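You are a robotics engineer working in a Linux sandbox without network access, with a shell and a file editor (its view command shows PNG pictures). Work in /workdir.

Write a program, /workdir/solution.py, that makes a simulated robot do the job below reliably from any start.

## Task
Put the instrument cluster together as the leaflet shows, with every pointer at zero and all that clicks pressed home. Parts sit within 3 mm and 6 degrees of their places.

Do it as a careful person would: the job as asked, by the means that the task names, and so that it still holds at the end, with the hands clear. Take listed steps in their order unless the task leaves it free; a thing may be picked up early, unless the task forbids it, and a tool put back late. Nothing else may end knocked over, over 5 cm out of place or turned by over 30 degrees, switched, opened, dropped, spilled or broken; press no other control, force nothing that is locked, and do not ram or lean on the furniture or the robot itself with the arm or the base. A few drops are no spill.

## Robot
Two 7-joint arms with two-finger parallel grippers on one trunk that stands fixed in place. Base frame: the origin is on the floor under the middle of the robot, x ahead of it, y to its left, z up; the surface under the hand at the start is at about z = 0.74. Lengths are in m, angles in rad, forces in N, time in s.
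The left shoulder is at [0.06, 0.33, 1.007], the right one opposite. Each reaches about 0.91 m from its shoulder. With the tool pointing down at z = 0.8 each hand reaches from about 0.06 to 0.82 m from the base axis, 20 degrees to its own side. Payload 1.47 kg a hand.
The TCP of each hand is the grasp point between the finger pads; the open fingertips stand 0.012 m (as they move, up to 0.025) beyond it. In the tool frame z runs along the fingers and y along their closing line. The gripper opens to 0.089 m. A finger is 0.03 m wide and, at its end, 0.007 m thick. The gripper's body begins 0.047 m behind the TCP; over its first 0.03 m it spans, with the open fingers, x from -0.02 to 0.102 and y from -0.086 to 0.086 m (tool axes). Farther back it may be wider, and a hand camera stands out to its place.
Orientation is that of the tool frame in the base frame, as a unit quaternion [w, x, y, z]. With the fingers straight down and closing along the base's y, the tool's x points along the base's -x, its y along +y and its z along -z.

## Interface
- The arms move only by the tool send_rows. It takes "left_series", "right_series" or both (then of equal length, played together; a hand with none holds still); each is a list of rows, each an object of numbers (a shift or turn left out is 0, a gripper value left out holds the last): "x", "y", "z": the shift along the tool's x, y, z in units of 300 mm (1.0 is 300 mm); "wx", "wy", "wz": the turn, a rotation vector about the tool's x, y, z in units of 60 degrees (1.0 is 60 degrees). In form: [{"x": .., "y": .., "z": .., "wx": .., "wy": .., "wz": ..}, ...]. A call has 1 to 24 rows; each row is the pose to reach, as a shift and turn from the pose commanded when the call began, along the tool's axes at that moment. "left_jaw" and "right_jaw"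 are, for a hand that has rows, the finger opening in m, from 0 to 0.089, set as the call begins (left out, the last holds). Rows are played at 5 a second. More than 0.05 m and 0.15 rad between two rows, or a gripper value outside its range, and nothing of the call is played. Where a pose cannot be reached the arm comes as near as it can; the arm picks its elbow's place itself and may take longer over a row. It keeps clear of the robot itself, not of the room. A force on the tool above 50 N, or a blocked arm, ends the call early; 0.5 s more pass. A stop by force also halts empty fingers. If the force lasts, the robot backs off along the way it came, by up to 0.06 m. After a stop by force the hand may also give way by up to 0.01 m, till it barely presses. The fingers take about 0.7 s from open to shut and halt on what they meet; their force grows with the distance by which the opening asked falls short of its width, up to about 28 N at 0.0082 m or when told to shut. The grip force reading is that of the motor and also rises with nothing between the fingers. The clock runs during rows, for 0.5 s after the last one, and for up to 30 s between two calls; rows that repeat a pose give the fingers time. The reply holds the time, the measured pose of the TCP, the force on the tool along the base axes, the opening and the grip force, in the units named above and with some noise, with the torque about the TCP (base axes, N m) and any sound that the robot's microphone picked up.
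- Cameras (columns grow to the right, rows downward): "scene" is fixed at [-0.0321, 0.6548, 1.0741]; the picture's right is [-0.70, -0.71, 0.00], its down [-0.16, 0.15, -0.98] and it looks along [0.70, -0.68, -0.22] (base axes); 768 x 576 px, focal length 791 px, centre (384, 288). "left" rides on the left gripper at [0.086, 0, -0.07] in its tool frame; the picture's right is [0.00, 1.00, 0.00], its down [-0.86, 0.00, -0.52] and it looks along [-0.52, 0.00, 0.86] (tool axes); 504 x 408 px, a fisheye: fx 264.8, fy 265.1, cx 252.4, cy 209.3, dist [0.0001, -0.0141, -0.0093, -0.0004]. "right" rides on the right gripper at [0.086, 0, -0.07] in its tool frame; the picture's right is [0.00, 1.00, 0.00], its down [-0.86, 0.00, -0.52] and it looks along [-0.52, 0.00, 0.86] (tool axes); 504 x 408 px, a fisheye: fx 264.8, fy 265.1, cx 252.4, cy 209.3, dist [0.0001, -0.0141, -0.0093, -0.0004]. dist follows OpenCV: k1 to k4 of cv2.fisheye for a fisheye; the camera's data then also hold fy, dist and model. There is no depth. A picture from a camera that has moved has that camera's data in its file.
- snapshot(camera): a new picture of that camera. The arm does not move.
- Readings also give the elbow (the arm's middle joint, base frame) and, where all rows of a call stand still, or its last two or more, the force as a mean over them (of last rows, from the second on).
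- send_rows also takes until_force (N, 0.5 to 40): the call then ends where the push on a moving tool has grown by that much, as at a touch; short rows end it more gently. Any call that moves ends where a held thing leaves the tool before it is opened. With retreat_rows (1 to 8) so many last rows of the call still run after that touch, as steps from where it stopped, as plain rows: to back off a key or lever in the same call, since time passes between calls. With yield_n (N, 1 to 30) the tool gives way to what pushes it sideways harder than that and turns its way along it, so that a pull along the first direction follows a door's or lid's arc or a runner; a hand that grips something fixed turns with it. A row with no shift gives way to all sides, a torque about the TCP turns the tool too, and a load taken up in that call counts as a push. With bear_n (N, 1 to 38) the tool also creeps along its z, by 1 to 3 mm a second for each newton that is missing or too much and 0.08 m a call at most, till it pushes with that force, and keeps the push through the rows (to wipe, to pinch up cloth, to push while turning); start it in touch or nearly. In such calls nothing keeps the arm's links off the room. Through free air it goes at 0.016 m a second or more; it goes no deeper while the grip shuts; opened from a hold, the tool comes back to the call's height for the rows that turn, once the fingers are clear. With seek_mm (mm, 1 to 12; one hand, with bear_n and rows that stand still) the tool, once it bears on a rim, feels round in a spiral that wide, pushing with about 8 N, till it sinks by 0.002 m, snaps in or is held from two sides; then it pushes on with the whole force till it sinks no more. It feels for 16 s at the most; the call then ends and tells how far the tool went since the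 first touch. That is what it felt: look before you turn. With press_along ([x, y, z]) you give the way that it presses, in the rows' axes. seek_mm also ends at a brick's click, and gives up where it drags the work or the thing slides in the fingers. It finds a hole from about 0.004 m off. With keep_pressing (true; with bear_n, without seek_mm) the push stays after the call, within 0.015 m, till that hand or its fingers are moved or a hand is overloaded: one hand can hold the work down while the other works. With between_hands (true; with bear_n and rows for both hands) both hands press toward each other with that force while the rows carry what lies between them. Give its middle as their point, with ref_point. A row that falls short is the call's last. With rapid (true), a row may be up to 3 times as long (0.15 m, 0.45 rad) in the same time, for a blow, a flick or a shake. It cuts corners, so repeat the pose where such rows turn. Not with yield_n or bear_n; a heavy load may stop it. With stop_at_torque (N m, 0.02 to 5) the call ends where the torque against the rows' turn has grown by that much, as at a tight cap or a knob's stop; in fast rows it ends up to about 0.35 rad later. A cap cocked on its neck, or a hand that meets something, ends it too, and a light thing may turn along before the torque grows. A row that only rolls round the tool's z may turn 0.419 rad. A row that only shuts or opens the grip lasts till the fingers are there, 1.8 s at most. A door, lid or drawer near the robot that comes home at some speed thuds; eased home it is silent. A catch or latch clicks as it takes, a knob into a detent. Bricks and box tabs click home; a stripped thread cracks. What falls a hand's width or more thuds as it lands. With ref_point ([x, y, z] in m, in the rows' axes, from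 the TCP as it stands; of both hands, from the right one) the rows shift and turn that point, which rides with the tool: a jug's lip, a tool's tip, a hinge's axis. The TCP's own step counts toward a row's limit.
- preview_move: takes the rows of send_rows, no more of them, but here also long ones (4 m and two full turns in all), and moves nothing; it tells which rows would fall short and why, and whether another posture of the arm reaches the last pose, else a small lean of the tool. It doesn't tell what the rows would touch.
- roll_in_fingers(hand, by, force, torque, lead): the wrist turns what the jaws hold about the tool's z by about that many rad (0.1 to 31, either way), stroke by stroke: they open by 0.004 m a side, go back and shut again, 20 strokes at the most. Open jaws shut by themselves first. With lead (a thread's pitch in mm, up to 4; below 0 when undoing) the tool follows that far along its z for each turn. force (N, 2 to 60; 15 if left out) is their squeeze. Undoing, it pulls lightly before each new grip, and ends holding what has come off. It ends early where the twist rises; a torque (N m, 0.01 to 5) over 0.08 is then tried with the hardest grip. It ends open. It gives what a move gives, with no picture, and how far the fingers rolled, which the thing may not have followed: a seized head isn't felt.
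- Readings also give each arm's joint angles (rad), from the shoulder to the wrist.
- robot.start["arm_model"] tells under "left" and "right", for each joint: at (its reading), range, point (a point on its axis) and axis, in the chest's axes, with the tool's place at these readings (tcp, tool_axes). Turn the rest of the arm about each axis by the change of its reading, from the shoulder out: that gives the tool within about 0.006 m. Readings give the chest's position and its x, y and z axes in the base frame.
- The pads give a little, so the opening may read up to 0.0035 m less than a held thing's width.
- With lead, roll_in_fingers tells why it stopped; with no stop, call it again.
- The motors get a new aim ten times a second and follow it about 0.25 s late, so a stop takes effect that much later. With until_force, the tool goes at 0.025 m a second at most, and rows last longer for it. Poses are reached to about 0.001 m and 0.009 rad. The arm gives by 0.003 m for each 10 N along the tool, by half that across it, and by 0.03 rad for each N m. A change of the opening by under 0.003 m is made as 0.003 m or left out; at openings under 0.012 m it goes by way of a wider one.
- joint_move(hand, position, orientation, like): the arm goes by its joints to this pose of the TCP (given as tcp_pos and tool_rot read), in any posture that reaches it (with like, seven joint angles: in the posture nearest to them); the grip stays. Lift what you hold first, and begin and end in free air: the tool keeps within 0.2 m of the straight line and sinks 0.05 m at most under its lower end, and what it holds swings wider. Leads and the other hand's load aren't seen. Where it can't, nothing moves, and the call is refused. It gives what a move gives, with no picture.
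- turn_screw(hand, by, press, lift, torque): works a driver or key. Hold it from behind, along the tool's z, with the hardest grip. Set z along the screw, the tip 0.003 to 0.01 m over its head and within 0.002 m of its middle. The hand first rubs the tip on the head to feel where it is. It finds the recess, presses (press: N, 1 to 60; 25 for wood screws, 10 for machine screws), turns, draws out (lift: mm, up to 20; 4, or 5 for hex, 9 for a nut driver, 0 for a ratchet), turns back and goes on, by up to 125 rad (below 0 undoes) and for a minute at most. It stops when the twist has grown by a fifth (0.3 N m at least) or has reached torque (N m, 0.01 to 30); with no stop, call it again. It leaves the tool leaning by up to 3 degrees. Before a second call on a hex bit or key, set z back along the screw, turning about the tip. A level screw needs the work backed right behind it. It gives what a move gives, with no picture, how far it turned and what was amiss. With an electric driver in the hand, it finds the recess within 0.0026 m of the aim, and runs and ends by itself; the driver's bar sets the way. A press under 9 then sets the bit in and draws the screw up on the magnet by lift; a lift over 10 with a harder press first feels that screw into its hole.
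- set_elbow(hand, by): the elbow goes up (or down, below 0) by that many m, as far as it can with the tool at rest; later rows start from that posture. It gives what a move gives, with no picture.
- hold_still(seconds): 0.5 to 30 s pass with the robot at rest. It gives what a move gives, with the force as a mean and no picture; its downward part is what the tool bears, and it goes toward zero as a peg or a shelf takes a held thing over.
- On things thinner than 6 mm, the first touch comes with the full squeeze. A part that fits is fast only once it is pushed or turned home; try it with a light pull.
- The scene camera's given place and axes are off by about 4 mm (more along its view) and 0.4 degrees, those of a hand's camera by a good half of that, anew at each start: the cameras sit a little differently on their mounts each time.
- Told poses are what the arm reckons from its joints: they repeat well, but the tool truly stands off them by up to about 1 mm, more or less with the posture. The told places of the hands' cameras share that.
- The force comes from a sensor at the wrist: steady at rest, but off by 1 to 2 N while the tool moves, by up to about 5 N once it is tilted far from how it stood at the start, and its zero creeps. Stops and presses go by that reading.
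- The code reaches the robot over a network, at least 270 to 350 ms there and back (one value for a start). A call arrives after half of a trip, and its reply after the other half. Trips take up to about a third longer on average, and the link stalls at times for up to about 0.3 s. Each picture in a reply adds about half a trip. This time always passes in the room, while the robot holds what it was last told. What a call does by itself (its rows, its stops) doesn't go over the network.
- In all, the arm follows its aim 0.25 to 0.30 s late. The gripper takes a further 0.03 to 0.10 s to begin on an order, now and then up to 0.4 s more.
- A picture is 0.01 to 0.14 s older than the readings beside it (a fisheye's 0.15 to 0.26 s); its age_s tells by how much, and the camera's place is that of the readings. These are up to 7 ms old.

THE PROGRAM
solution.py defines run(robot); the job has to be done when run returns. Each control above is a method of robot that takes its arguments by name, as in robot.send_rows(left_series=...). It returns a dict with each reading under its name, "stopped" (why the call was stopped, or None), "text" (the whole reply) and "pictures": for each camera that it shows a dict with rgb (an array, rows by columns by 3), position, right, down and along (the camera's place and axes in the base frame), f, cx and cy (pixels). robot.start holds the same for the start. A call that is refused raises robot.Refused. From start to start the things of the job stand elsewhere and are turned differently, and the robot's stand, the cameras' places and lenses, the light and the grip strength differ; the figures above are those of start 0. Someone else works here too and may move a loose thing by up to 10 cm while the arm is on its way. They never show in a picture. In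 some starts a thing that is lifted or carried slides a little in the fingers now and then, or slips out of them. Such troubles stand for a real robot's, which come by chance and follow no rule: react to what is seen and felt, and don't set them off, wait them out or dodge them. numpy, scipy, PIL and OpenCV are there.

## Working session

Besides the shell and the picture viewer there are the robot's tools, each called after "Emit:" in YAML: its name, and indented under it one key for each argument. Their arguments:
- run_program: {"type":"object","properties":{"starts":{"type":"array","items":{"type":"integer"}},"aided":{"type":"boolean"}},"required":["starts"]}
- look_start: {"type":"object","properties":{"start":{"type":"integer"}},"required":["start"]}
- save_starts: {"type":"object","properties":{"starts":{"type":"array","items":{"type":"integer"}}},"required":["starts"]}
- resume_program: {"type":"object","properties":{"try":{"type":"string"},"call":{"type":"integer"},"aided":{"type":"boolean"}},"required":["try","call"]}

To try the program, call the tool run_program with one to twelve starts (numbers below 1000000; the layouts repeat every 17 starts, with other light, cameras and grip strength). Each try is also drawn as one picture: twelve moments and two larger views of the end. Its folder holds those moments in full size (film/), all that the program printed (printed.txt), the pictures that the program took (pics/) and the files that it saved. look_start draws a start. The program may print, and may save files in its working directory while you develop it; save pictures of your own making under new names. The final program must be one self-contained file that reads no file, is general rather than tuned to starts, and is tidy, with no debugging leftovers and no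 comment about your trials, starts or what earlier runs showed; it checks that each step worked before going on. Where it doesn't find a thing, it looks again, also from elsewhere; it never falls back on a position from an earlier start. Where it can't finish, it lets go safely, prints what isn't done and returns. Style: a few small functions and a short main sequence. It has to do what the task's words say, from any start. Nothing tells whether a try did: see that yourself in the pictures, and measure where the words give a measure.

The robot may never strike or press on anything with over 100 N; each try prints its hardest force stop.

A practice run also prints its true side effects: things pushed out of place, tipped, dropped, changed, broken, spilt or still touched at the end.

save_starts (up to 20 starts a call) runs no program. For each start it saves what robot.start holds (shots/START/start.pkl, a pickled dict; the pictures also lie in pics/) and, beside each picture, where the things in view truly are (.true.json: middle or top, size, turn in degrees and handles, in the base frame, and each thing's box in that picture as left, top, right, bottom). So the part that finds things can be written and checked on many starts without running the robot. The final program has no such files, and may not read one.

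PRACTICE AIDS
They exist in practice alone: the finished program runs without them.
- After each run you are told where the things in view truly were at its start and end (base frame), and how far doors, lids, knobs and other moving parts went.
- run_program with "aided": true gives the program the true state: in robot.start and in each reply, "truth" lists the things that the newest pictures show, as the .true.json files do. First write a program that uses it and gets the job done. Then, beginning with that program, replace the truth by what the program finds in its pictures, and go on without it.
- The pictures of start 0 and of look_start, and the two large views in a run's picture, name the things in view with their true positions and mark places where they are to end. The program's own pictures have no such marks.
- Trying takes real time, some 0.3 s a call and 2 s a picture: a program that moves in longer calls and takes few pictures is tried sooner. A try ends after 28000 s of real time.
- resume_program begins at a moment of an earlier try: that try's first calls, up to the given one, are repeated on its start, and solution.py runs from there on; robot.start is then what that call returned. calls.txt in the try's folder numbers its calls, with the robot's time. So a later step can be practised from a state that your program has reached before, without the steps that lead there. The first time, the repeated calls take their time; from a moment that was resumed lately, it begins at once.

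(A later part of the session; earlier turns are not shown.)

```bash
cd /workdir && cat src/60_steps.py; cat full.py; cat devlog.py; cat mk.sh; cat x.py
```

```text
# ---------------------------------------------------------------- the steps

def sight_kit(bench, hand, places):
    """Looks from these places till the housing and the circuit board are seen; returns them and the picture."""
    for x, y, z in places:
        bench.use(hand).go(hand.lookout(x, y, z), jaw=89)
        view = hand.look()
        hand.white = view.white()
        if hand.white is not None:
            calibrate(hand, [view], [])
            parts = [part for shape in (HOUSING, CIRCUIT) for part in bench.search([view], shape)[:1]]
            if len(parts) == 2:
                return parts, view
    raise Trouble('the housing and the circuit board are not to be seen')


def get_ready(bench):
    """Finds the housing and the circuit board, and with them how each camera sits on its hand."""
    (housing, _), _ = sight_kit(bench, bench.left, [(x, y, 1.04) for x in (0.62, 0.52, 0.72) for y in (0, 0.15, -0.1)])
    x, y, _ = housing.middle
    for hand in bench.hands:
        (housing, circuit), view = sight_kit(bench, hand, [(x + 0.1, y + j, 0.99) for j in (0, 0.04, -0.04)])
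        hand.go(hand_at((x + 0.057, y + 0.02 * hand.arm.sense, 0.9), 70 * hand.arm.sense))
        share = calibrate(hand, [view, hand.look()], [housing, circuit])
        note('calibrated', hand.side, share, inv(CAMERA) @ hand.mount)
        if share < 0.6:
            raise Trouble('the cameras could not be checked')
        hand.level = housing.pose[2, 3] - 30 * MM
    housing.pose = housing.pose @ turn(z=180 * (housing.pose[0, 1] < 0))
    bench.fixed, bench.level = [housing, Part(BOARD, housing.pose)], bench.right.level
    bench.survey(thorough=False)


def lay_in(bench, shape, plans_for, height, rim):
    """Lays a big part on its place, height mm over the housing's rim, and checks how it lies."""
    part, housing = find(bench, shape), bench.fitted(HOUSING)[0]
    home = housing.pose @ shift(z=height)
    plan = bench.best(part, plans_for(bench, part), home) or plans_for(bench, part)[0]
    home = remeasure(bench, bench.look_around(plan.hand, home @ plan.grip), housing) @ shift(z=height)
    hand, _ = pick(bench, part, plans_for, home)
    hand.move(hand.raised(hand.aim))
    for over in (48, rim + 8):
        hand.measure_load(hand.look(), SLIDE)
        hand.go(home @ shift(z=over) @ hand.grip)
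    hand.measure_load(hand.look(), SLIDE)
    feel_in(hand, home, rim, 2, 0.9)
    hand.release(60, 8)
    views = bench.overlook(hand, home)
    part.pose, share = locate(views, AS_FITTED.get(shape, shape), home, (2, 2, 2, 1, 1, 1), WIDE, [housing])
    note('lies', shape.name, share, inv(home) @ part.pose)
    if share < 0.35 or apart(home, part.pose)[0] > 3.5 or tilt(part.pose) > 1.5:
        raise Trouble(f'the {shape.name} does not lie right')
    part.pose = level(part.pose)
    bench.fix(part)


def circuit_grips(bench, part):
    return [plan for x, y in SPINDLES[:2]
            for plan in grips(bench.hands[::-1], 29, shift(x, y, 5), 3.8, (90, 270), (0, -8, 8, -14, 14), play=12)]


def fit_circuit(bench):
    lay_in(bench, CIRCUIT, circuit_grips, -20.5, 22.1)


def plug_in(bench, shape, plans_for, place, yaws, inside, top):
    """Puts a lamp or the display into the circuit board and clicks it home."""
    circuit = bench.fitted(CIRCUIT)[0]
    hand = take_upright(bench, shape, plans_for, circuit.pose @ shift(*place))
    part = hand.load
    part.pose = circuit.pose @ shift(*place, 2)
    plan = bench.best(part, [Plan(hand, turn(z=yaw) @ hand.grip, 0, hand.width, 0) for yaw in yaws])
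    if plan is None:
        raise Trouble(f'there is no way in for the {shape.name}')
    hand.grip, snaps = plan.grip, hand.snaps
    hand.go(circuit.pose @ shift(*place, 42) @ hand.grip)
    view = hand.look()
    hand.measure_load(view, (0.5, 0.1, 0.5, FIXED, FIXED, 3 if shape is DISPLAY else FIXED))
    home = remeasure(bench, [view], circuit, hidden_by=[part]) @ shift(*place)
    sound(hand, home, 4.5, view, np.copysign(3, -place[1] * hand.grip[1, 1]))
    feel_in(hand, home, 4.5, inside)
    hand.press(19)
    note('pressed', shape.name, hand.snaps - snaps, inv(home) @ part.pose)
    hand.release(25)
    part.pose = home
    if hand.snaps == snaps:
        click_home(bench, hand, part, top, 7.5)
    bench.fix(part)


def fit_display(bench):
    plug_in(bench, DISPLAY, display_grips, SLOT, [0], 3.7, 15)


def fit_lamp(bench):
    plug_in(bench, LAMP, lamp_grips, SOCKETS[len(bench.fitted(LAMP))], range(0, 360, 10), 3, 9)


def fit_dial(bench):
    lay_in(bench, DIAL, dial_grips, -1.3, 33)


def pointer_grips(bench, part):
    return grips([bench.left], part.shape.solids[0].r / MM * 2, shift(z=-4), 3, (0, 180), (0, -8, 8))


def needle_angle(hand, part, home):
    """Measures a pointer that stands on its spindle: by how many degrees the red of its needle is turned from zero."""
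    view, angles = hand.look(), np.arange(-40, 40.1, 0.5)
    hub = locate([view], part.shape, home, (1, 1, 0.5, FIXED, FIXED, 8))[0][:3, 3]
    needle = grid(part.shape.solids[1].high[0] / MM * np.linspace(0.7, 0.95, 8), np.zeros(1))[0] - (0, 0, 5 * MM)
    fan = np.array([apply(inv(view.camera) @ pose(hub, home[:3, :3]) @ turn(z=angle), needle) for angle in angles])
    red = sample(view.tint[..., 0], view.project(fan)).mean(1)
    red -= np.median(red)
    if red.max() < 0.1:
        raise Trouble('the pointer is not on its spindle')
    angle = np.average(angles, weights=(red - red.max() / 2).clip(0))
    part.pose = pose(hub, home[:3, :3]) @ turn(z=angle)
    note('needle', part.shape.name, red.max(), inv(home) @ part.pose)
    return angle


def fit_pointer(bench):
    """Sets a pointer on its spindle, turns it till the needle is seen at zero, and clicks it home from above."""
    count, dial = len(bench.fitted(LONG) + bench.fitted(SHORT)), bench.fitted(DIAL)[0]
    part, spindle = find(bench, LONG if count < 2 else SHORT), shift(*SPINDLES[count], 6.8) @ turn(z=ZERO)
    hand, plan = pick(bench, part, pointer_grips, dial.pose @ spindle)
    snaps = hand.snaps
    hand.go(dial.pose @ spindle @ shift(z=40) @ hand.grip)
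    view = hand.look()
    hand.measure_load(view, (1.5, 0.3, 0.5, FIXED, FIXED, 1.5))
    tip = remeasure(bench, [view], dial, [part]) @ spindle
    home = locate([view], TIP, tip, (0.3, 0.3, FIXED, FIXED, FIXED, FIXED), NARROW)[0] @ shift(z=4.5)
    note('spindle', '', 0, inv(tip) @ home)
    sound(hand, home, 5.5, view)
    feel_in(hand, home, 5.5, 4)
    for attempt in range(6):
        hand.release(22)
        angle = needle_angle(hand, part, home @ shift(z=1))
        if abs(angle) < 2 + 0.4 * attempt or hand.snaps > snaps:
            break
        hand.lower(part.pose @ plan.grip, 8, force=4)
        if hand.take(part, plan.grip, plan.width):
            hand.move(part.pose @ turn(z=-angle) @ inv(part.pose) @ hand.aim)
    else:
        raise Trouble('the pointer does not stay at zero')
    if hand.snaps == snaps:
        hand = click_home(bench, hand, part, -1, 0)
    hand.move(hand.aim, jaw=30)
    bench.fix(part)
    if abs(needle_angle(hand, part, pose(part.pose[:3, 3], home[:3, :3]))) > 6:
        print('A pointer is fast, but not at zero.')


def hood_grips(bench, part):
    """The hood is the same both ways round; it is taken by the wall that is to be in front."""
    part.pose = part.pose @ turn(z=180 * (part.pose[0, 1] < 0))
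    return [plan for x in (0, -25, 25) for plan in
            grips(bench.hands[::-1], 7, shift(x, -51.5, -6), 6, (0, 180), (0, -10, 10), cost=abs(x) / 5, play=14)]


def fit_hood(bench):
    lay_in(bench, HOOD, hood_grips, 18.2, 6)


def button_grips(bench, part):
    return grips(bench.hands, 11, shift(z=-5), 3, range(0, 360, 20), (0, -12, -24), (0, -8, 8))


def fit_button(bench):
    part, dial = find(bench, BUTTON), bench.fitted(DIAL)[0]
    hand, _ = pick(bench, part, button_grips)
    part.pose = dial.pose @ shift(*STEM, 36.8)
    plan = bench.best(part, [Plan(hand, turn(z=yaw) @ hand.grip, 0, 20, abs(yaw) / 90) for yaw in range(-180, 180, 20)])
    if plan is None:
        raise Trouble('the stem is out of reach')
    hand.grip, snaps = plan.grip, hand.snaps
    hand.go(part.pose @ shift(z=35) @ hand.grip)
    view = hand.look()
    hand.measure_load(view, (1.5, 0.3, 0.5, FIXED, FIXED, FIXED))
    home = remeasure(bench, [view], dial, [part]) @ shift(*STEM, 36.8)
    sound(hand, home, 7, view)
    feel_in(hand, home, 7, 6)
    if hand.snaps == snaps:
        hand.press(15)
    hand.release(25)
    part.pose = home
    if hand.snaps == snaps:
        click_home(bench, hand, part, 0, 0)
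    bench.fix(part)


def let_go(bench):
    """Lays down what the hands hold, and parks them; what else is loose has to be looked for anew."""
    bench.laid = list({hand.load for hand in bench.hands if hand.load})
    for action in (lambda hand: hand.move(hand.raised(hand.aim)),
                   lambda hand: hand.load and set_down(bench, bench.use(hand)), bench.use):
        for hand in bench.hands:
            try:
                action(hand)
            except (Trouble, hand.robot.Refused) as trouble:
                print(trouble)
    bench.loose = []


ATTEMPTS = 4
STEPS = [('camera check', get_ready), ('circuit board', fit_circuit), ('display', fit_display),
         *[('lamp', fit_lamp)] * 4, ('dial plate', fit_dial), *[('pointer', fit_pointer)] * 4,
         ('hood', fit_hood), ('lens', lay_lens), ('catches of the lens', click_lens), ('button', fit_button)]


def run(robot):
    bench = Bench(robot)
    for number, (name, step) in enumerate(STEPS):
        for _ in range(ATTEMPTS):
            try:
                step(bench)
                break
            except (Trouble, robot.Refused) as trouble:
                print(f'{name}: {trouble}')
                let_go(bench)
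        else:
            print('Not done:', ', '.join(name for name, _ in STEPS[number:]))
            return
    let_go(bench)
    print('The cluster is put together.')

import time as _time, traceback as _tb
_run=run; _R=[None]; _N=[None]
def _say(t): _N[0].write(t+'\n'); _N[0].flush()
_print=print
def print(*a,**k):
    t=' '.join(map(str,a)); _say('%3d !! '%_R[0].n+t); _print('%d '%_R[0].n+t,flush=True)
def note(what,name,value,T):
    _say('%3d %s %s %.2f '%(_R[0].n,what,name,value)+' '.join('%g'%x for x in (np.r_[T[:3,3]*1e3,np.degrees(rotvec(T))] if np.linalg.norm(T[:3,3])<.15 else show(T)).round(1)+0))
def _wrap(name,step):
    def f(bench):
        _say('== %s (call %d, cpu %.0f)'%(name,_R[0].n,_time.process_time()))
        step(bench)
    return f
def run(robot):
    _N[0]=open('notes.txt','w'); _R[0]=Logged(robot,REPLAY)
    STEPS[:]=[(n,_wrap(n,s)) for k,(n,s) in enumerate(STEPS) if k not in SKIP]
    if TRIES: globals()['ATTEMPTS']=TRIES
    try: _run(_R[0])
    except Exception: print(_tb.format_exc()[-900:])
    print('cpu %.0f'%_time.process_time())
REPLAY=None; SKIP=(); TRIES=None


import pickle as _pk, glob as _glob, os as _os
from PIL import Image as _Image
np.set_printoptions(suppress=True,precision=3,linewidth=200)
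def show(T): return np.r_[T[:3,3]*1e3,heading(T),np.degrees(np.arccos(np.clip(T[2,2],-1,1)))].round(2)
def off(A,B):
    D=inv(A)@B; return np.r_[D[:3,3]*1e3,np.degrees(rotvec(D))].round(2)
def at(x,y,z,yaw=-90): return pose((x,y,z))@turn(z=yaw)
class Logged:
    """development only: records every call and reply; replays an earlier log up to a call"""
    def __init__(s,robot,replay=None):
        s._r=robot; s.Refused=robot.Refused; s.n=0; s.f=open('log.pkl','wb'); s.old=[]; _os.makedirs('lp',exist_ok=True)
        if replay:
            s.dir=sorted(_glob.glob('/workdir/runs/'+(replay[0] if isinstance(replay[0],str) else '%03d_*'%replay[0])))[0]; f=open(s.dir+'/log.pkl','rb')
            s.old=[_pk.load(f) for k in range(replay[1]+1)]
            s.start=s._old('start',{})
        else:
            s.start=robot.start; s._put('start',{},robot.start)
    def _old(s,name,kw):
        n,was,kw0,d=s.old[s.n]
        assert was==name,(n,was,name)
        _pk.dump((n,was,kw0,d),s.f); s.f.flush()
        if 'refused' in d: raise s.Refused(d['refused'])
        d=dict(d); d['pictures']={c:dict(p,rgb=np.array(_Image.open(_glob.glob('/workdir/runs/*/lp/'+p['key'])[0]).convert('RGB'))) for c,p in d['pictures'].items()}
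        return d
    def _put(s,name,kw,r):
        d={k:v for k,v in r.items() if k!='pictures'}; d['pictures']={}
        for c,p in (r.get('pictures') or {}).items():
            key='%03d_%s_%s.png'%(s.n,c,_os.urandom(3).hex()); cv2.imwrite('lp/'+key,p['rgb'][...,::-1],[cv2.IMWRITE_PNG_COMPRESSION,1])
            d['pictures'][c]=dict({a:b for a,b in p.items() if a!='rgb'},key=key)
        _pk.dump((s.n,name,kw,d),s.f); s.f.flush()
    def __getattr__(s,name):
        fn=getattr(s._r,name)
        def call(**kw):
            s.n+=1
            if s.n<len(s.old): return s._old(name,kw)
            try: r=fn(**kw)
            except s.Refused as e:
                s._put(name,kw,{'refused':str(e)}); raise
            s._put(name,kw,r); return r
        return call
def told(h):
    import re
    t=[l for l in h.text.split('\n') if not re.match(r'(left_|right_|time_s|chest|.* joints allow)',l)]
    print('  ',h.robot.n,h.side,show(h.pose)[:3],'F',h.force,'w',round(h.width,1),' | '.join(t)[:400])
#!/bin/bash
# mk.sh [experiment.py]: sources + dev logger + experiment -> solution.py
cd /workdir
if [ -z "$1" ]; then cat src/*.py > solution.py; else cat src/*.py devlog.py "$@" > solution.py; fi
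python3 -m py_compile solution.py
TRIES=3
```

```bash
cd /workdir && cat src/20_vision.py; cat ed.py; cat t71.py; cat nt.sh; cat calls.py; ls runs | tail -30
```

```text
# ---------------------------------------------------------------- pictures

class View:
    """A picture of a hand's camera, with the pose of the tool that took it."""

    def __init__(self, picture, hand):
        self.hand, self.tool, self.width, self.maps = hand, hand.pose, hand.width, {}
        self.rgb = picture['rgb'].astype(np.float32)
        self.focal = np.array([picture['f'], picture['fy']])
        self.centre = np.array([picture['cx'], picture['cy']]) - 0.5
        self.dist = np.array([*picture['dist'][::-1], 1.0])
        self.gripper = gripper_shape(self.width, grow=1.2)
        red, green, blue = np.log(cv2.GaussianBlur(self.rgb, (0, 0), 0.6) + 3).transpose(2, 0, 1)
        self.tint = np.dstack([red - green, blue - green, green])

    @property
    def camera(self):
        return self.tool @ self.hand.mount

    def project(self, points):
        """Pixels of points given in the camera's frame."""
        r = np.linalg.norm(points[..., :2], axis=-1) + 1e-12
        angle = np.arctan2(r, points[..., 2])
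        return self.centre + self.focal * points[..., :2] * (angle * np.polyval(self.dist, angle ** 2) / r)[..., None]

    def shows(self, points, others=()):
        """Which points of the camera's frame are in the picture and hidden by neither the gripper nor other things."""
        pixels, size = self.project(points), np.array(self.rgb.shape[1::-1])
        seen = ((pixels > 3) & (pixels < size - 4)).all(-1) & (unit(points)[..., 2] > 0.53)
        seen &= ~self.gripper.hides(self.hand.mount[:3, 3], apply(self.hand.mount, points), 0.0)
        for other in others:
            into = inv(other.pose) @ self.camera
            rays, centre = unit(points), apply(inv(into), other.shape.middle)
            near = seen & (np.linalg.norm(np.cross(rays, centre), axis=-1) < other.shape.radius)
            seen[near] = ~other.shape.hides(into[:3, 3], apply(into, points[near]))
        return seen

    def closeness(self, point, others=()):
        """How well a point of the base frame is seen: zero if it is not."""
        point = apply(inv(self.camera), [point])
        return (self.shows(point, others) * point[:, 2] / (point ** 2).sum())[0]

    def white(self):
        """The tint of white in this camera, from the blue of the kit boards."""
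        tints, blue = self.tint.reshape(-1, 3), np.array(BLUE[:2])
        for tolerance in (0.25, 0.15, 0.08, 0.05, 0.05):
            near = tints[(np.abs(tints[:, :2] - blue) < tolerance).all(1) & (tints[:, 2] > 3.3)]
            if len(near) < 1500:
                return None
            blue = np.median(near[:, :2], 0)
        return np.median(near, 0) - (*BLUE[:2], -0.48)

    def likeness(self, colour, pixels):
        """How like a colour the picture is at these pixels, from 0 to 1."""
        if colour not in self.maps:
            u, v, light = (self.tint - self.hand.white - (colour.u, colour.v, 0)).transpose(2, 0, 1)
            off = ((u / colour.stretch) ** 2 + (v + colour.slant * u) ** 2) / colour.tolerance ** 2
            within = np.clip(0.5 + 4 * np.minimum(light - colour.dark, colour.light - light), 0, 1)
            self.maps[colour] = (within / (1 + off ** 2)).astype(np.float32)
        return sample(self.maps[colour], pixels)

    def seen(self, colour, points):
        """How like a colour these points of the base frame look; zero where they are out of sight."""
        points = apply(inv(self.camera), points)
        return self.shows(points) * self.likeness(colour, self.project(points))

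    def find_edges(self, T, edges, reach):
        """For each edge sample the strongest step in colour across it: pixel, normal and weight."""
        points = apply(T, edges[:, :3])
        pixels = self.project(points)
        along = unit(self.project(points + 1e-4 * edges[:, 3:6] @ T[:3, :3].T) - pixels)
        normal = along[:, ::-1] * (1, -1)
        offsets = np.arange(-reach - 1, reach + 1.01, 0.25)
        across = pixels[:, None] + offsets[:, None] * normal[:, None]
        profile = sum(sample(self.rgb, across + k * along[:, None], cv2.INTER_CUBIC) for k in (-1, 0, 1)) / 3
        step, offsets = profile[:, 6:] - profile[:, :-6], offsets[3:-3]
        strength = np.where(edges[:, 6:] == 0, np.linalg.norm(step, axis=2), edges[:, 6:] * step.sum(2) / 1.7)
        before, here, after = strength[:, :-2], strength[:, 1:-1], strength[:, 2:]
        peaks = np.where((here >= before) & (here > after), here, 0) / (1 + (offsets[1:-1] / reach) ** 2)
        best = np.arange(len(edges)), peaks.argmax(1)
        a, b, c = before[best], here[best], after[best]
        offset = offsets[1:-1][best[1]] + 0.25 * np.clip((a - c) / (2 * (a - 2 * b + c) - 1e-6), -1, 1)
        return pixels + offset[:, None] * normal, normal, np.clip((peaks[best] - 5) / 20, 0, 1)


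def sample(image, pixels, how=cv2.INTER_LINEAR):
    return cv2.remap(image, pixels.astype(np.float32), None, how)


# ---------------------------------------------------------------- finding parts

@lru_cache(None)
def template(shape, rest):
    """A resting shape seen from above: its pose over the ground, pixel size, height, and its colours' masks by yaw."""
    T = pose(-apply(shape.rests[rest], shape.middle) * (1, 1, 0)) @ shape.rests[rest]
    pixel = float(np.clip(shape.radius / MM / 14, 1.2, 3.5))
    count = int(shape.radius / MM / pixel) + 5
    steps = (np.arange(3 * (2 * count + 1)) - 3 * count - 1) * pixel / 3
    eye = apply(inv(T), (0, 0, 20.0))
    depth, paint = shape.cast(eye, unit(apply(inv(T), grid(steps, steps)) - eye))
    masks, turned = {}, {}
    for colour in shape.keys:
        inner = (paint == shape.colours.index(colour)).astype(np.float32)
        if inner.sum() > 100:
            outer = cv2.dilate(inner, cv2.getStructuringElement(cv2.MORPH_ELLIPSE, (21, 21))) - inner
            masks[colour] = 9 * cv2.resize(inner / inner.sum() - outer / outer.sum(), (2 * count + 1,) * 2,
                                           interpolation=cv2.INTER_AREA)
    for yaw in range(0, 360, 3 if shape.big else 15):
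        about = cv2.getRotationMatrix2D((count, count), -yaw, 1)
        new = np.array([cv2.warpAffine(mask, about, mask.shape) for mask in masks.values()])
        if all(np.abs(new - old).sum() > 0.13 * np.abs(new).sum() for old in turned.values()):
            turned[yaw] = new
    return T, pixel, 20 - np.median(depth[paint >= 0]), list(masks), turned


def sightings(view, shape, ground, centre, reach, others=()):
    """Score, pose and the point seen, for the places within reach mm that look like a shape resting at this height."""
    for rest in range(len(shape.rests)):
        T, pixel, height, colours, turned = template(shape, rest)
        steps = np.arange(-reach, reach, pixel)
        plane = grid(steps, steps) + (*centre[:2], ground + height)
        points = apply(inv(view.camera), plane)
        seen, pixels = view.shows(points, others), view.project(points)
        layers = [np.where(seen, view.likeness(colour, pixels), np.float32(0.3)) for colour in colours]
        scores = [np.prod([cv2.filter2D(layer, -1, mask).clip(0) for layer, mask in zip(layers, masks)], 0)
                  for masks in turned.values()]
        best, yaws = np.max(scores, 0) ** (1 / len(colours)), np.array(list(turned))[np.argmax(scores, 0)]
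        for _ in range(6):
            row, column = np.unravel_index(best.argmax(), best.shape)
            if best[row, column] > 0.2:
                place = pose((*plane[row, column, :2], ground)) @ turn(z=yaws[row, column]) @ T
                yield float(best[row, column]), place, plane[row, column]
            cv2.circle(best, (int(column), int(row)), int(shape.radius / MM / pixel), -1, -1)


def fit_edges(pairs, place, spread, reaches):
    """Finds the parameters x for which the marks of shapes best match pictures.

    pairs holds (view, shape, other things in the way); place(x) gives each shape's pose in
    its camera, and spread how far each parameter is expected to be from zero.
    Returns x and the share of the edges that were found where they belong.
    """
    spread = np.asarray(spread, float)
    x, share = np.zeros(len(spread)), 0.0
    for reach in reaches:
        found = []
        for k, ((view, shape, others), T) in enumerate(zip(pairs, place(x))):
            edges = shape.edges(inv(T)[:3, 3])
            if others is not None:
                edges = edges[~shape.hides(inv(T)[:3, 3], edges[:, :3]) & view.shows(apply(T, edges[:, :3]), others)]
            if len(edges) > 8:
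                found.append((k, view, edges[:, :3], *view.find_edges(T, edges, reach)))
        if not found:
            return x, 0.0

        def misses(x):
            poses = place(x)
            return np.concatenate([((view.project(apply(poses[k], points)) - pixels) * normal).sum(1)
                                   for k, view, points, pixels, normal, _ in found])
        clear = np.concatenate([f[-1] for f in found])
        miss, change = misses(x), np.zeros(len(x))
        slopes = np.stack([(misses(x + 0.01 * e) - miss) / 0.01 for e in np.eye(len(x))], 1)
        for scale in (0.6, 0.4, 0.25, 0.2, 0.2):
            weight = 4 * clear / (1 + ((miss + slopes @ change) / (scale * reach)) ** 2) ** 2
            change = -np.linalg.solve(slopes.T * weight @ slopes + np.diag(spread ** -2),
                                      slopes.T * weight @ miss + x / spread ** 2)
        x = x + change
        share = np.mean((clear > 0.15) & (np.abs(miss + slopes @ change) < 0.7))
    return x, share


def nudge(x):
    return shift(*x[:3]) @ turn(*x[3:6])


FIXED = 1e-3
FLAT = (5, 5, 2, FIXED, FIXED, 4)
FREE = (5, 5, 5, 3, 3, 4)
WIDE, NARROW = (7, 5, 3.5, 2.5, 1.5, 1.5), (3, 2, 1.5, 1.5)


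def locate(views, shape, guess, spread=FLAT, reaches=WIDE, others=()):
    """A part's pose near a guess, by its edges, and how well it matches; spread is along and about its axes."""
    cameras = [inv(view.camera) @ guess for view in views]
    x, share = fit_edges([(view, shape, others) for view in views],
                         lambda x: [C @ nudge(x) for C in cameras], spread, reaches)
    return guess @ nudge(x), share


def resemblance(views, shape, T, others=()):
    """How well the pictures show each colour of a shape where it belongs, from 0 to 1."""
    steps, found = np.linspace(-1, 1, 80) * shape.radius / MM, [[] for _ in shape.colours]
    for view in views:
        C = inv(view.camera) @ T
        centre = apply(C, shape.middle)
        across = unit(np.cross(centre, (0.4, 1, 0)))
        rays = unit(apply(pose(centre, np.transpose([across, np.cross(unit(centre), across), unit(centre)])),
                          grid(steps, steps)))
        depth, paint = shape.cast(inv(C)[:3, 3], rays @ C[:3, :3])
        points = rays * np.minimum(depth, 1.0)[..., None]
        facing = np.hypot(*np.gradient(np.minimum(depth, 1.0))) < 2 * (steps[1] - steps[0]) * MM
        seen, pixels = view.shows(points, others) & facing, view.project(points)
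        for k, colour in enumerate(shape.colours):
            found[k] += view.likeness(colour, pixels)[seen & (paint == k)].tolist()
    return np.mean([(sum(values) + 3) / (len(values) + 10) for values in found])


def along_axes(spread, T):
    """A spread given along the axes of one frame, along those of the frame T in it."""
    return np.sqrt(np.reshape(spread, (2, 3)) ** 2 @ T[:3, :3] ** 2).ravel()


def match(views, shape, guess, spread, others=()):
    """A part's pose near a guess, and how well its edges and colours match there, from 0 to 1."""
    T, share = locate(views, shape, guess, spread, (10, *WIDE) if shape.big else WIDE, others)
    return T, (share + resemblance(views, shape, T, others)) / 2


def match_around(views, shape, guess, spread, others=()):
    """The best match, starting from the guess and from either side of it wherever the spread is wide."""
    steps = [side * step for step in np.diag(spread)[np.greater(spread, (1, 1, 1, 10, 10, 10))] for side in (-1.3, 1.3)]
    return max((match(views, shape, guess @ nudge(step), spread, others) for step in [np.zeros(6), *steps]),
               key=lambda fit: fit[1] - 0.01 * apart(guess, fit[0])[0])


def settle(views, shape, guess, others=(), sure=False):
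    """The pose of a resting part near a rough guess, turned the way that matches best, and how well it does.

    Unless the pictures are sure to tell more, a small part is taken to lie level, at the height guessed.
    """
    spread = (6, 6, 2, shape.tips, shape.tips, 4) if shape.big else (3, 3, 2 if sure else 0.3, FIXED, FIXED, 10)
    fits = [match(views, shape, guess @ flip, along_axes(spread, guess @ flip), others) for flip in shape.flips]
    T, quality = max(fits, key=lambda fit: fit[1])
    if sure and not shape.big and shape.tips > 1:
        aslant, better = match_around(views, shape, T, along_axes((1, 1, 1, shape.tips, shape.tips, 5), T), others)
        if better > quality + 0.08 and apart(T, aslant)[1] > 10:
            return aslant, better
    return T, quality


def calibrate(hand, views, parts):
    """Finds how the camera sits on its hand from its own fingers and from level parts; returns how well all fits."""
    pairs = [pair for view in views
             for pair in [(view, gripper_shape(view.width), None)] + [(view, part.shape, ()) for part in parts]]

    def poses(x):
        return [level(part.pose) @ shift(*p[:3]) @ turn(z=p[3]) for part, p in zip(parts, x[6:].reshape(-1, 4))]

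    def place(x):
        mount = inv(CAMERA @ nudge(x))
        return [mount @ T for view in views for T in (np.eye(4), *(inv(view.tool) @ T for T in poses(x)))]
    x, share = fit_edges(pairs, place, [3, 3, 5, 0.4, 0.4, 0.4] + [6, 6, 6, 3] * len(parts), (14, 10) + WIDE)
    hand.mount = CAMERA @ nudge(x)
    for part, T in zip(parts, poses(x)):
        part.pose = T
    return share
def sub(p,a,b):
    p='/workdir/'+p; s=open(p).read(); assert s.count(a)==1,(p,a,s.count(a)); open(p,'w').write(s.replace(a,b))
def between(p,a,b,new):
    "replaces the text from a up to (not including) b; b None: to the end"
    p='/workdir/'+p; s=open(p).read(); assert s.count(a)==1,(p,a,s.count(a)); i=s.index(a); j=len(s) if b is None else s.index(b,i+1); open(p,'w').write(s[:i]+new+s[j:])
from t17 import *
B,T,H=cached(1); H=B.fixed[0].pose; C=H@shift(0,-1,-20.5); B.loose=[]; B.fixed+=[Part(CIRCUIT,C),Part(DISPLAY,C@shift(*SLOT))]
for k,s in enumerate(SOCKETS):
    P=C@shift(*s,2); steps=np.arange(-80,80,.7); pts=B.drop(P[:3,3]+grid(steps,steps),B.things()); pts=pts[pts[...,2]>P[2,3]-1.5*MM]
    for depth in (4,2):
      for offset in (0,5,8,10):
        g=[(gripper_shape(12).gap(apply(inv(P@turn(z=y)@shift(z=6)@pinch(11.5,depth,90,offset)),pts)),y) for y in range(0,360,10)]
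        print(s,depth,offset,[(round(float(a),1),b) for a,b in sorted(g)[::-1][:5]])
    B.fixed.append(Part(LAMP,C@shift(*s)))
#!/bin/bash
# nt.sh RUN START FROM TO : notes between calls, without survey finds
awk -v a=$3 -v b=$4 '{c=($1=="==")?c:$1+0} c>=a && c<=b' /workdir/runs/$(printf %03d $1)_start$2/notes.txt | grep -v ' found ' | grep '^[ =0-9][ =0-9]' | grep -v '^  [ A-Za-z~]' | cut -c1-${5:-80}
"""calls.py RUN[:start] a b : short list of logged calls"""
import sys,re
from dev import *
import geo
a,b=int(sys.argv[2]),int(sys.argv[3]); last={}
for i,name,kw,d in loadlog(sys.argv[1]):
    if not a<=i<=b: continue
    sides=[c for c in('left','right') if c+'_series' in kw or kw.get('hand')==c]
    s='%d %s'%(i,name[:5])
    if 'refused' in d: print(s,d['refused'][:200]); continue
    for c in sides:
        s+=' %s n%d %s w%.1f F%s'%(c[0],len(kw.get(c+'_series',[])),(np.array(d[c+'_tcp_pos'])*1e3).round(1).tolist(),d[c+'_grip_width']*1e3,np.round(d[c+'_ft_force'],1).tolist())
    s+=' '+' '.join('%s=%s'%(k.replace('until_force','uf').replace('left_','').replace('right_',''),round(v,4) if isinstance(v,float) else v) for k,v in kw.items() if not k.endswith('series') and k not in('hand','position','orientation','like'))
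    print(s,'t%.0f'%d.get('time_s',0),(d.get('stopped') or '')[:50],d.get('heard') or '','REACH' if 'out of reach' in d.get('text','') else '')
028_start16
028_start18
028_start19
028_start23
028_start4
028_start9
029_start17
029_start20
029_start22
029_start24
029_start25
029_start26
029_start28
029_start30
029_start31
029_start35
029_start36
029_start40
030_start21
030_start27
030_start29
030_start32
030_start34
030_start37
030_start41
030_start42
030_start43
030_start45
030_start48
030_start52
```

```bash
cd /workdir && cat t69.py; python3 t69.py 30 2>&1 | tail -60
```

```text
import glob,sys
from geo import *
for d in sorted(glob.glob('runs/0[23][089]_*')):
    if int(d[5:8])<28: continue
    L=[l.split() for l in open(d+'/notes.txt')]; s=''
    for k,w in enumerate(L):
        if w[1:2]==['touch'] and 'pointer' in w:
            ov=[]; j=k+1
            while L[j][1]=='over': ov.append(L[j][2]); j+=1
            nd=L[j]
            s+=' | %s t%s o%s'%(w[2][0],w[4][:4],','.join(o[:3] for o in ov))+(' n%s,%s z%s a%s'%(nd[5],nd[6],nd[7],nd[-1]) if nd[1]=='needle' else ' XX')
    if s: print(d[5:8],d.split('start')[1],s)
028 10  | l t0.68 o0.7 n-1.1,0.2 z-0.3 a-1.1 | l t0.82 o0.9 n0,-0.3 z-0.3 a0.2 | s t-0.3 o0.8 n-1.4,0.2 z-0.4 a-1.9 | s t1.13 o2.6 n0.1,0 z-0.1 a0.7
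028 12  | l t0.62 o3.0 n-0.3,0.5 z-0.2 a0.6 | l t0.08 o0.9 n0.7,0.2 z0 a0.6 | s t-0.3 o0.8 n0.5,0.2 z0 a0.5 | s t4.30 o9.3,9.1,9.3,9.3,9.1,9.4,9.2,9.3,9.0,9.4,9.2,9.6,9.4,9.2,9.2,9.3,9.3,9.3,9.1,9.2,9.0,9.2,8.8,9.4 XX | s t1.38 o3.6 n1.4,-0.5 z0.2 a-3.3
028 15  | l t-1.0 o1.0 n0,1.1 z-0.2 a1 | l t4.30 o2.8 n0.4,-0.4 z-0.2 a1.1 | s t-0.4 o0.8 n-0.2,-0.6 z-0.1 a0.1 | s t0.15 o3.9 n0.7,0.2 z0.1 a1.5
028 16  | l t-0.6 o3.6 n-0.7,-0.4 z-0.4 a0.5 | l t-0.1 o0.9 n-0.4,-0.4 z-0.3 a-0.1 | s t0.08 o1.0 n0.3,0 z-0.2 a0.9 | s t-0.5 o3.2 n0.5,-1 z0.1 a-9.6
028 18  | l t-0.7 o3.6 n-0.1,-0.6 z-0.3 a-2.6 | l t3.36 o1.4 n-0.6,-0.1 z-0.3 a-0.9 | s t-1.2 o1.1 n-0.4,-0.2 z-0.1 a1 | s t-0.0 o3.3 n0.8,-0.2 z0.1 a-8.6
028 23  | l t0.65 o0.7 n-1,-0.5 z-0.4 a-0.5 | l t-0.1 o2.8 n-0.5,-0.2 z-0.2 a0.1 | s t-0.4 o0.9 n-0.1,-0.5 z-0.1 a-0.2 | s t1.28 o3.2 n0.2,0 z0 a-8.4
028 4  | l t0.09 o0.8 n-0.4,-0.2 z-0.2 a0.2 | l t0.19 o0.9 n-0.4,0.5 z-0.2 a0.4 | s t-0.1 o2.9 n-0.1,-0.1 z-0.1 a-1.9 | s t0.90 o1.0 n0.8,0.3 z0.1 a-1.1
029 17  | l t-1.6 o2.6 n-0.4,0.6 z-0.1 a1.4 | l t-0.0 o0.8 n0,0.4 z0 a-0.1 | s t-1.1 o3.1 n-0.4,-0.1 z-0.1 a-4.1 | s t-0.0 o0.8 n-0.2,-0.2 z0 a-0.5
029 22  | l t0.07 o2.5 n0.9,-0.1 z0 a-0.7 | l t-0.0 o0.8 n-0.4,-0.1 z-0.4 a-0.8 | s t-2.8 o3.7 n0.4,0.4 z0 a-2.2 | s t0.27 o4.3,2.1 n-0.2,-0.2 z-0.1 a-0.7
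029 25  | l t-1.3 o3.2 n0,-0.2 z-0.1 a-4.4 | l t-0.4 o1.7 n0.4,-0.3 z0 a1.1 | s t-2.4 o3.5 n0.2,-0.5 z0 a-29.3 | s t-0.8 o1.1 n-0.1,-0.6 z-0.1 a0.5
029 26  | l t-0.8 o0.8 n-0.9,0.2 z-0.1 a-1.7 | l t0.17 o1.5 n-0.2,-0.3 z-0.1 a0.8 | s t-1.5 o2.9 n-0.3,-0.1 z-0.1 a0.3 | s t-0.2 o2.7 n0.5,0.5 z0.1 a7.6
029 28  | l t-1.5 o2.5 n-0.8,-0.1 z-0.2 a0.6 | l t0.51 o3.6 n-0.3,0.2 z-0.2 a4.1 | s t0.07 o1.1 n-0.6,0 z-0.3 a0.2 | s t-0.6 o1.2 n0.2,-0.1 z-0.1 a1.9
029 30  | l t-0.0 o1.5 n0.4,-0.9 z0 a-2.6 | l t-0.7 o2.9 n0.3,-0.1 z0 a0.2 | s t-1.0 o2.8 n-0.3,0 z-0.2 a-0.7 | s t-1.2 o3.2 n0.5,-0.4 z0 a-12.3
029 31  | l t0.48 o1.2 n0,0.1 z0 a11.4 | l t0.27 o2.7 n0.4,-0.2 z-0.1 a0.2 | s t-0.8 o1.3 n0.4,0.1 z-0.1 a0.4 | s t-0.4 o1.0 n-0.3,0.1 z-0.1 a0.2
029 35  | l t-0.1 o2.8 n-1,0.4 z-0.3 a0.3 | l t-0.3 o1.3 n-1.1,0.2 z-0.4 a-4.7 | s t-0.9 o3.0 n0.2,-0.7 z0 a-2.5 | s t-0.5 o0.8 n0,-0.2 z-0.1 a0
029 36  | l t-0.2 o1.0 n-0.3,0.4 z-0.2 a-0.3 | l t0.90 o2.0 n0.4,0.2 z0.1 a-0.3 | s t-1.9 o0.8 n-0.5,0.4 z-0.3 a4.4 | s t-0.1 o1.6 n0.4,0.6 z-0.1 a-0.5
029 40  | l t-0.3 o1.1 n-0.6,-0.1 z-0.3 a0.2 | l t-0.9 o1.1 n-0.4,0 z-0.3 a0 | s t-0.8 o0.6 n-0.1,0 z-0.1 a1 | s t-0.0 o0.9 n-0.7,0.1 z-0.2 a0.5
030 21  | l t-1.7 o2.7 n0.2,0.1 z-0.1 a6.5 | l t-0.5 o0.9 n0.1,0.2 z-0.3 a0.2 | s t-1.5 o0.8 n-0.5,0 z-0.2 a0.9 | s t0.04 o3.1 n0.1,-0.2 z-0.2 a-0.2
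030 27  | l t0.25 o1.2 n-0.1,-0.4 z-0.1 a-0.8 | l t-0.1 o1.0 n-0.7,-0.4 z-0.1 a0.4 | s t-0.4 o3.5 XX | s t-2.9 o2.4 XX
030 29  | l t-1.3 o0.8 n-0.3,0.6 z-0.3 a-4.9 | l t-0.8 o3.3 n-0.1,1 z-0.3 a6.1 | s t-1.9 o1.0 n-0.1,0.6 z-0.2 a2.5 | s t-2.0 o1.0 n-0.4,0.6 z-0.1 a-0.8
030 32  | l t-1.5 o2.1 n-0.5,0.2 z-0.3 a0.9 | l t-0.6 o0.7 n-0.9,-0.7 z-0.3 a0.5 | s t-0.8 o2.8 n0.1,-0.8 z-0.1 a-3.3 | s t-0.0 o2.7 n-1,0.3 z-0.2 a1
030 34  | l t-0.1 o1.0 n-0.2,-0.2 z-0.1 a-0.2 | l t-1.0 o1.0 n-0.4,0.1 z-0.2 a-1 | s t-1.5 o3.6 n-0.1,-0.8 z-0.2 a0.8 | s t-0.1 o0.8 n0,0 z0 a0.2
030 37  | l t-0.8 o1.0 n-0.6,0.2 z-0.4 a-15.2 | l t-0.3 o1.2 n-0.2,0.3 z-0.1 a0.5 | s t-1.1 o1.5 n-0.3,0.1 z-0.2 a29.5 | s t0.47 o3.5 n1,0.3 z0 a3.4
030 41  | l t-1.1 o1.2 n-0.4,-0.3 z-0.3 a-0.5 | l t-0.0 o1.0 n0.3,-0.5 z-0.1 a-0.5 | s t-2.1 o2.1 n0.5,-0.2 z0 a-5.1 | s t-1.6 o3.8 n0.6,-0.2 z0 a-3.5
030 43  | l t-0.2 o4.4,1.1 n-0.7,-0.3 z-0.3 a0.2 | l t-0.3 o1.6 n-0.2,-0.5 z-0.3 a1.6 | s t-1.7 o0.9 n-0.9,-0.6 z-0.3 a0.1 | s t0.20 o0.9 n0.3,-0.1 z0 a-0.1
030 45  | l t-1.0 o1.2 n1.4,-0.3 z0.1 a0.3 | l t-2.1 o1.0 n0.3,-0.7 z0.1 a0.9 | s t-2.3 o0.9 n0.7,0.2 z0.1 a0 | s t-0.7 o1.3 n0.6,-0.3 z0 a-1.6
030 48  | l t-1.5 o1.0 n-0.8,0.2 z-0.3 a0.4 | l t0.14 o3.7 n0.4,0.3 z-0.1 a2.6 | s t-1.0 o1.1 n-1.1,-0.2 z-0.3 a-0.1 | s t0.06 o3.6 n-0.1,0.2 z-0.1 a-16.5
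030 52  | l t-1.1 o3.8 n1,0 z0.1 a-0.7 | l t-0.8 o3.7 n-0.9,0 z-0.3 a0.4 | s t-0.4 o3.9 n0.8,-0.1 z0 a-0.5 | s t-0.3 o3.0 n0.1,-0.1 z-0.1 a0.2
```

```bash
cd /workdir && for s in 21 27 29 32 34 37 41 42 43 45 48 52; do echo "--- $s"; grep -E "touch|over|pressed" runs/030_start$s/notes.txt | grep -v hand-over | awk '{ if ($2=="touch") {n=($3=="long"||$3=="short")?$5:$4; printf("\n%s T%s:",$3,n)} else if ($2=="over") printf(" %s",$3); else printf(" [p%s z%s]",$4,$7)}' | tr '\n' ';' ; echo; done
```

```text
--- 21
 0.45;display T0.46: 1.60 [p1.00 z0.8];lamp T1.48: 1.40 [p1.00 z0.2];lamp T1.01: 1.60 [p1.00 z0.5];lamp T0.67: 1.40 [p1.00 z0];lamp T0.56: 8.30 2.30 [p1.00 z0.5] -0.27;long T-1.73: 2.70;long T-0.57: 0.90;short T-1.55: 0.80;short T0.04: 3.10 1.71;button T0.86: 1.20
--- 27
 0.26;display T-0.41: 1.40 [p1.00 z0.3];lamp T0.33: 1.50 [p1.00 z0];lamp T-0.15: 1.40 [p1.00 z0.2];lamp T0.87: 1.30 [p1.00 z0.2];lamp T-0.25: 2.90 [p1.00 z0.1] 0.12;long T0.25: 1.20;long T-0.13: 1.00;short T-0.49: 3.50;short T-2.94: 2.40
--- 29
 0.51;display T1.65: 1.60 [p1.00 z0.4];lamp T0.56: 1.30 [p1.00 z0.2];lamp T3.78: 7.80 7.40 7.70 6.30 4.40 4.50 4.50 4.60 4.40 4.60 4.50 4.50 4.30 4.40 4.60 6.90 4.50 7.00 4.30 4.30 4.40 4.20 7.30 6.20;lamp T2.70: 2.40 [p0.00 z2.4];lamp T1.60: 1.40 [p1.00 z0.3];lamp T0.38: 1.40 [p1.00 z0.3] -0.20;long T-1.38: 0.80;long T-0.81: 3.30;short T-1.96: 1.00;short T-2.08: 1.00 -0.98;button T-0.73: 0.90
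--- 32
 -0.14;display T-0.05: 1.80 [p1.00 z1.1];lamp T1.04: 1.60 [p1.00 z0.2];lamp T1.03: 3.30 1.50 [p1.00 z0.2];lamp T1.77: 1.60 [p1.00 z0.4];lamp T-0.24: 1.30 [p1.00 z0.1] 0.57;long T-1.55: 2.10;long T-0.60: 0.70;short T-0.84: 2.80;short T-0.05: 2.70 -1.35;button T-0.39: 1.30
--- 34
 0.79;display T0.13: 1.70 [p1.00 z0.2];lamp T0.31: 1.50 [p1.00 z0];lamp T0.07: 1.30 [p1.00 z0.3];lamp T0.22: 1.40 [p1.00 z0.2];lamp T-0.51: 2.10 [p1.00 z-0.1] -0.00;long T-0.10: 1.00;long T-1.06: 1.00;short T-1.53: 3.60;short T-0.16: 0.80 -0.99;button T1.46: 4.90
--- 37
 -0.68;display T0.40: 1.60 [p1.00 z0.5];lamp T0.04: 1.50 [p1.00 z0.2];lamp T0.11: 1.20 [p1.00 z0.2];lamp T-0.04: 1.30 [p1.00 z0];lamp T-0.04: 1.30 [p1.00 z0.1] -0.36;long T-0.81: 1.00;long T-0.39: 1.20;short T-1.15: 1.50;short T0.47: 3.50 -0.51;button T0.16: 1.03
--- 41
 0.37;display T0.06: 1.30 [p1.00 z0];lamp T0.99: 1.40 [p1.00 z0.3];lamp T0.35: 1.50 [p1.00 z0.3];lamp T0.46: 1.50 [p1.00 z0.2];lamp T0.20: 1.30 [p1.00 z0.1] 0.19;long T-1.17: 1.20;long T-0.01: 1.00;short T-2.11: 2.10;short T-1.63: 3.80 -1.00;button T-0.49: 1.00
--- 42
 -0.13;display T0.43: 1.70 [p1.00 z1.5];lamp T0.86: 1.50 [p1.00 z0.3];lamp T0.02: 1.20 [p1.00 z0];lamp T-0.20: 1.40 [p1.00 z0]
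--- 43
 0.17;display T0.93: 1.50 [p1.00 z0.5];lamp T-0.32: 1.40 [p1.00 z0];lamp T-0.23: 1.70 [p1.00 z0.2];lamp T-0.65: 1.10 [p1.00 z-0.1];lamp T-0.75: 1.70 [p1.00 z0.2] -0.13;long T-0.21: 4.40 1.10;long T-0.33: 1.60;short T-1.73: 0.90;short T0.20: 0.90 -1.73;button T-0.41: 1.00
--- 45
 0.41;display T0.26: 1.70 [p1.00 z0.7];lamp T0.81: 1.60 [p1.00 z0];lamp T0.67: 1.60 [p1.00 z0.2];lamp T0.62: 3.60 1.60 [p1.00 z0.2];lamp T0.88: 1.30 [p0.00 z1.1] -0.44;long T-1.08: 1.20;long T-2.11: 1.00;short T-2.37: 0.90;short T-0.70: 1.30 -1.91;button T-0.99: 4.10
--- 48
 -0.32;display T0.87: 1.80 [p1.00 z1.3];lamp T0.46: 1.70 [p1.00 z0.3];lamp T-0.34: 1.40 [p1.00 z0];lamp T0.29: 1.60 [p1.00 z0.4];lamp T-0.94: 1.60 [p1.00 z-0.2] -0.63;long T-1.53: 1.00;long T0.14: 3.70;short T-1.09: 1.10;short T0.06: 3.60 -1.45;button T-1.12: 1.00
--- 52
 0.63;display T0.21: 1.60 [p1.00 z0.3];lamp T0.05: 1.70 [p1.00 z0.4];lamp T0.25: 1.50 [p1.00 z0.3];lamp T-1.49: 1.50 [p1.00 z0.1];lamp T-0.24: 4.20 5.90 3.00 6.20 5.90 7.60 8.10 9.10 3.90 7.30 8.10 4.40 7.90 8.90 8.00 9.00 5.90 7.90 7.90 8.60 8.10 10.50 8.00 4.10;lamp T-0.78: 1.30 [p1.00 z0] -0.48;long T-1.10: 3.80;long T-0.82: 3.70;short T-0.45: 3.90;short T-0.31: 3.00 -0.72;button T-1.23: 0.40
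```

```bash
cd /workdir && grep -n -E "touch|over" runs/030_start27/notes.txt | tail -12; grep -n -E "touch|over" runs/030_start43/notes.txt | tail -14;  grep -E "touch|over" runs/030_start21/notes.txt | sed -n 14,22p
```

```text
123:347 hand-over lamp 0.76 0.2 1.9 -0.1 0 0 0
128:365 touch lamp -0.25 526.4 -7 789.9 90.3 179.9
129:368 over  2.90 -0.1 0 2.9 0.1 -0.1 0
141:404 over  0.12 -0.3 -0.2 0.2 -0.1 0 -0.1
151:432 touch long pointer 0.25 558.3 114.2 811.4 -46.2 179.9
152:435 over  1.20 -0.3 -0.3 1.2 0 -0.1 0
165:468 touch long pointer -0.13 557 18 812 -45.6 179.9
166:471 over  1.00 -0.1 -0.2 1 0 -0.3 0
179:504 touch short pointer -0.49 548.5 171.5 810.8 -44.9 179.9
180:507 over  3.50 -0.4 -0.2 3.5 -0.1 0 0.2
194:562 touch short pointer -2.94 550.6 170.7 814.6 -44.9 179.7
195:565 over  2.40 -0.8 0 2.4 -0.3 0.1 0
144:432 over  1.70 -0.4 0.5 1.7 -0.1 0.1 0
156:468 over  -0.13 0.1 0.2 -0.1 0 0 0
166:496 touch long pointer -0.21 506.8 -35.1 811 -44.4 180
167:499 over  4.40 -0.4 -0.4 4.4 0 0 0.1
168:502 over  1.10 -0.3 -0.3 1.1 0 0 0.1
181:535 touch long pointer -0.33 506.1 -131.9 811.6 -47.9 179.9
182:538 over  1.60 -0.1 0.1 1.6 0.1 0 -0.1
195:571 touch short pointer -1.73 498.2 21.3 813.1 -45.4 179.9
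196:574 over  0.90 -0.2 -0.3 0.9 0 -0.1 0
209:607 touch short pointer 0.20 499.5 -189.4 811 -45.6 179.9
210:610 over  0.90 0.1 -0.2 0.9 0 0.1 0.1
225:657 over  -1.73 0.4 0.5 -1.6 0.2 -0.2 0
259:757 touch button -0.41 463.3 -179.1 838.2 -89.8 179.5
260:760 over  1.00 0.5 -0.3 1 0.1 -0.1 -0.2
380 hand-over lamp 0.71 1.3 2.2 -0.5 0 0 0
396 touch lamp 0.56 526.2 -59.9 789 90.1 180
397 over  8.30 0 0.9 8.3 0 0 -0.3
400 over  2.30 0.2 0.7 2.3 0 0 -0.3
436 over  -0.27 0.1 0 -0.1 -0.3 -0.1 0.1
464 touch long pointer -1.73 555.6 65.4 813.6 -45 179.9
467 over  2.70 0.3 -0.2 2.7 0 -0.1 -0.1
508 touch long pointer -0.57 555.6 -31.4 812.1 -45.1 179.9
511 over  0.90 0 0 0.9 -0.2 -0.2 0.1
```

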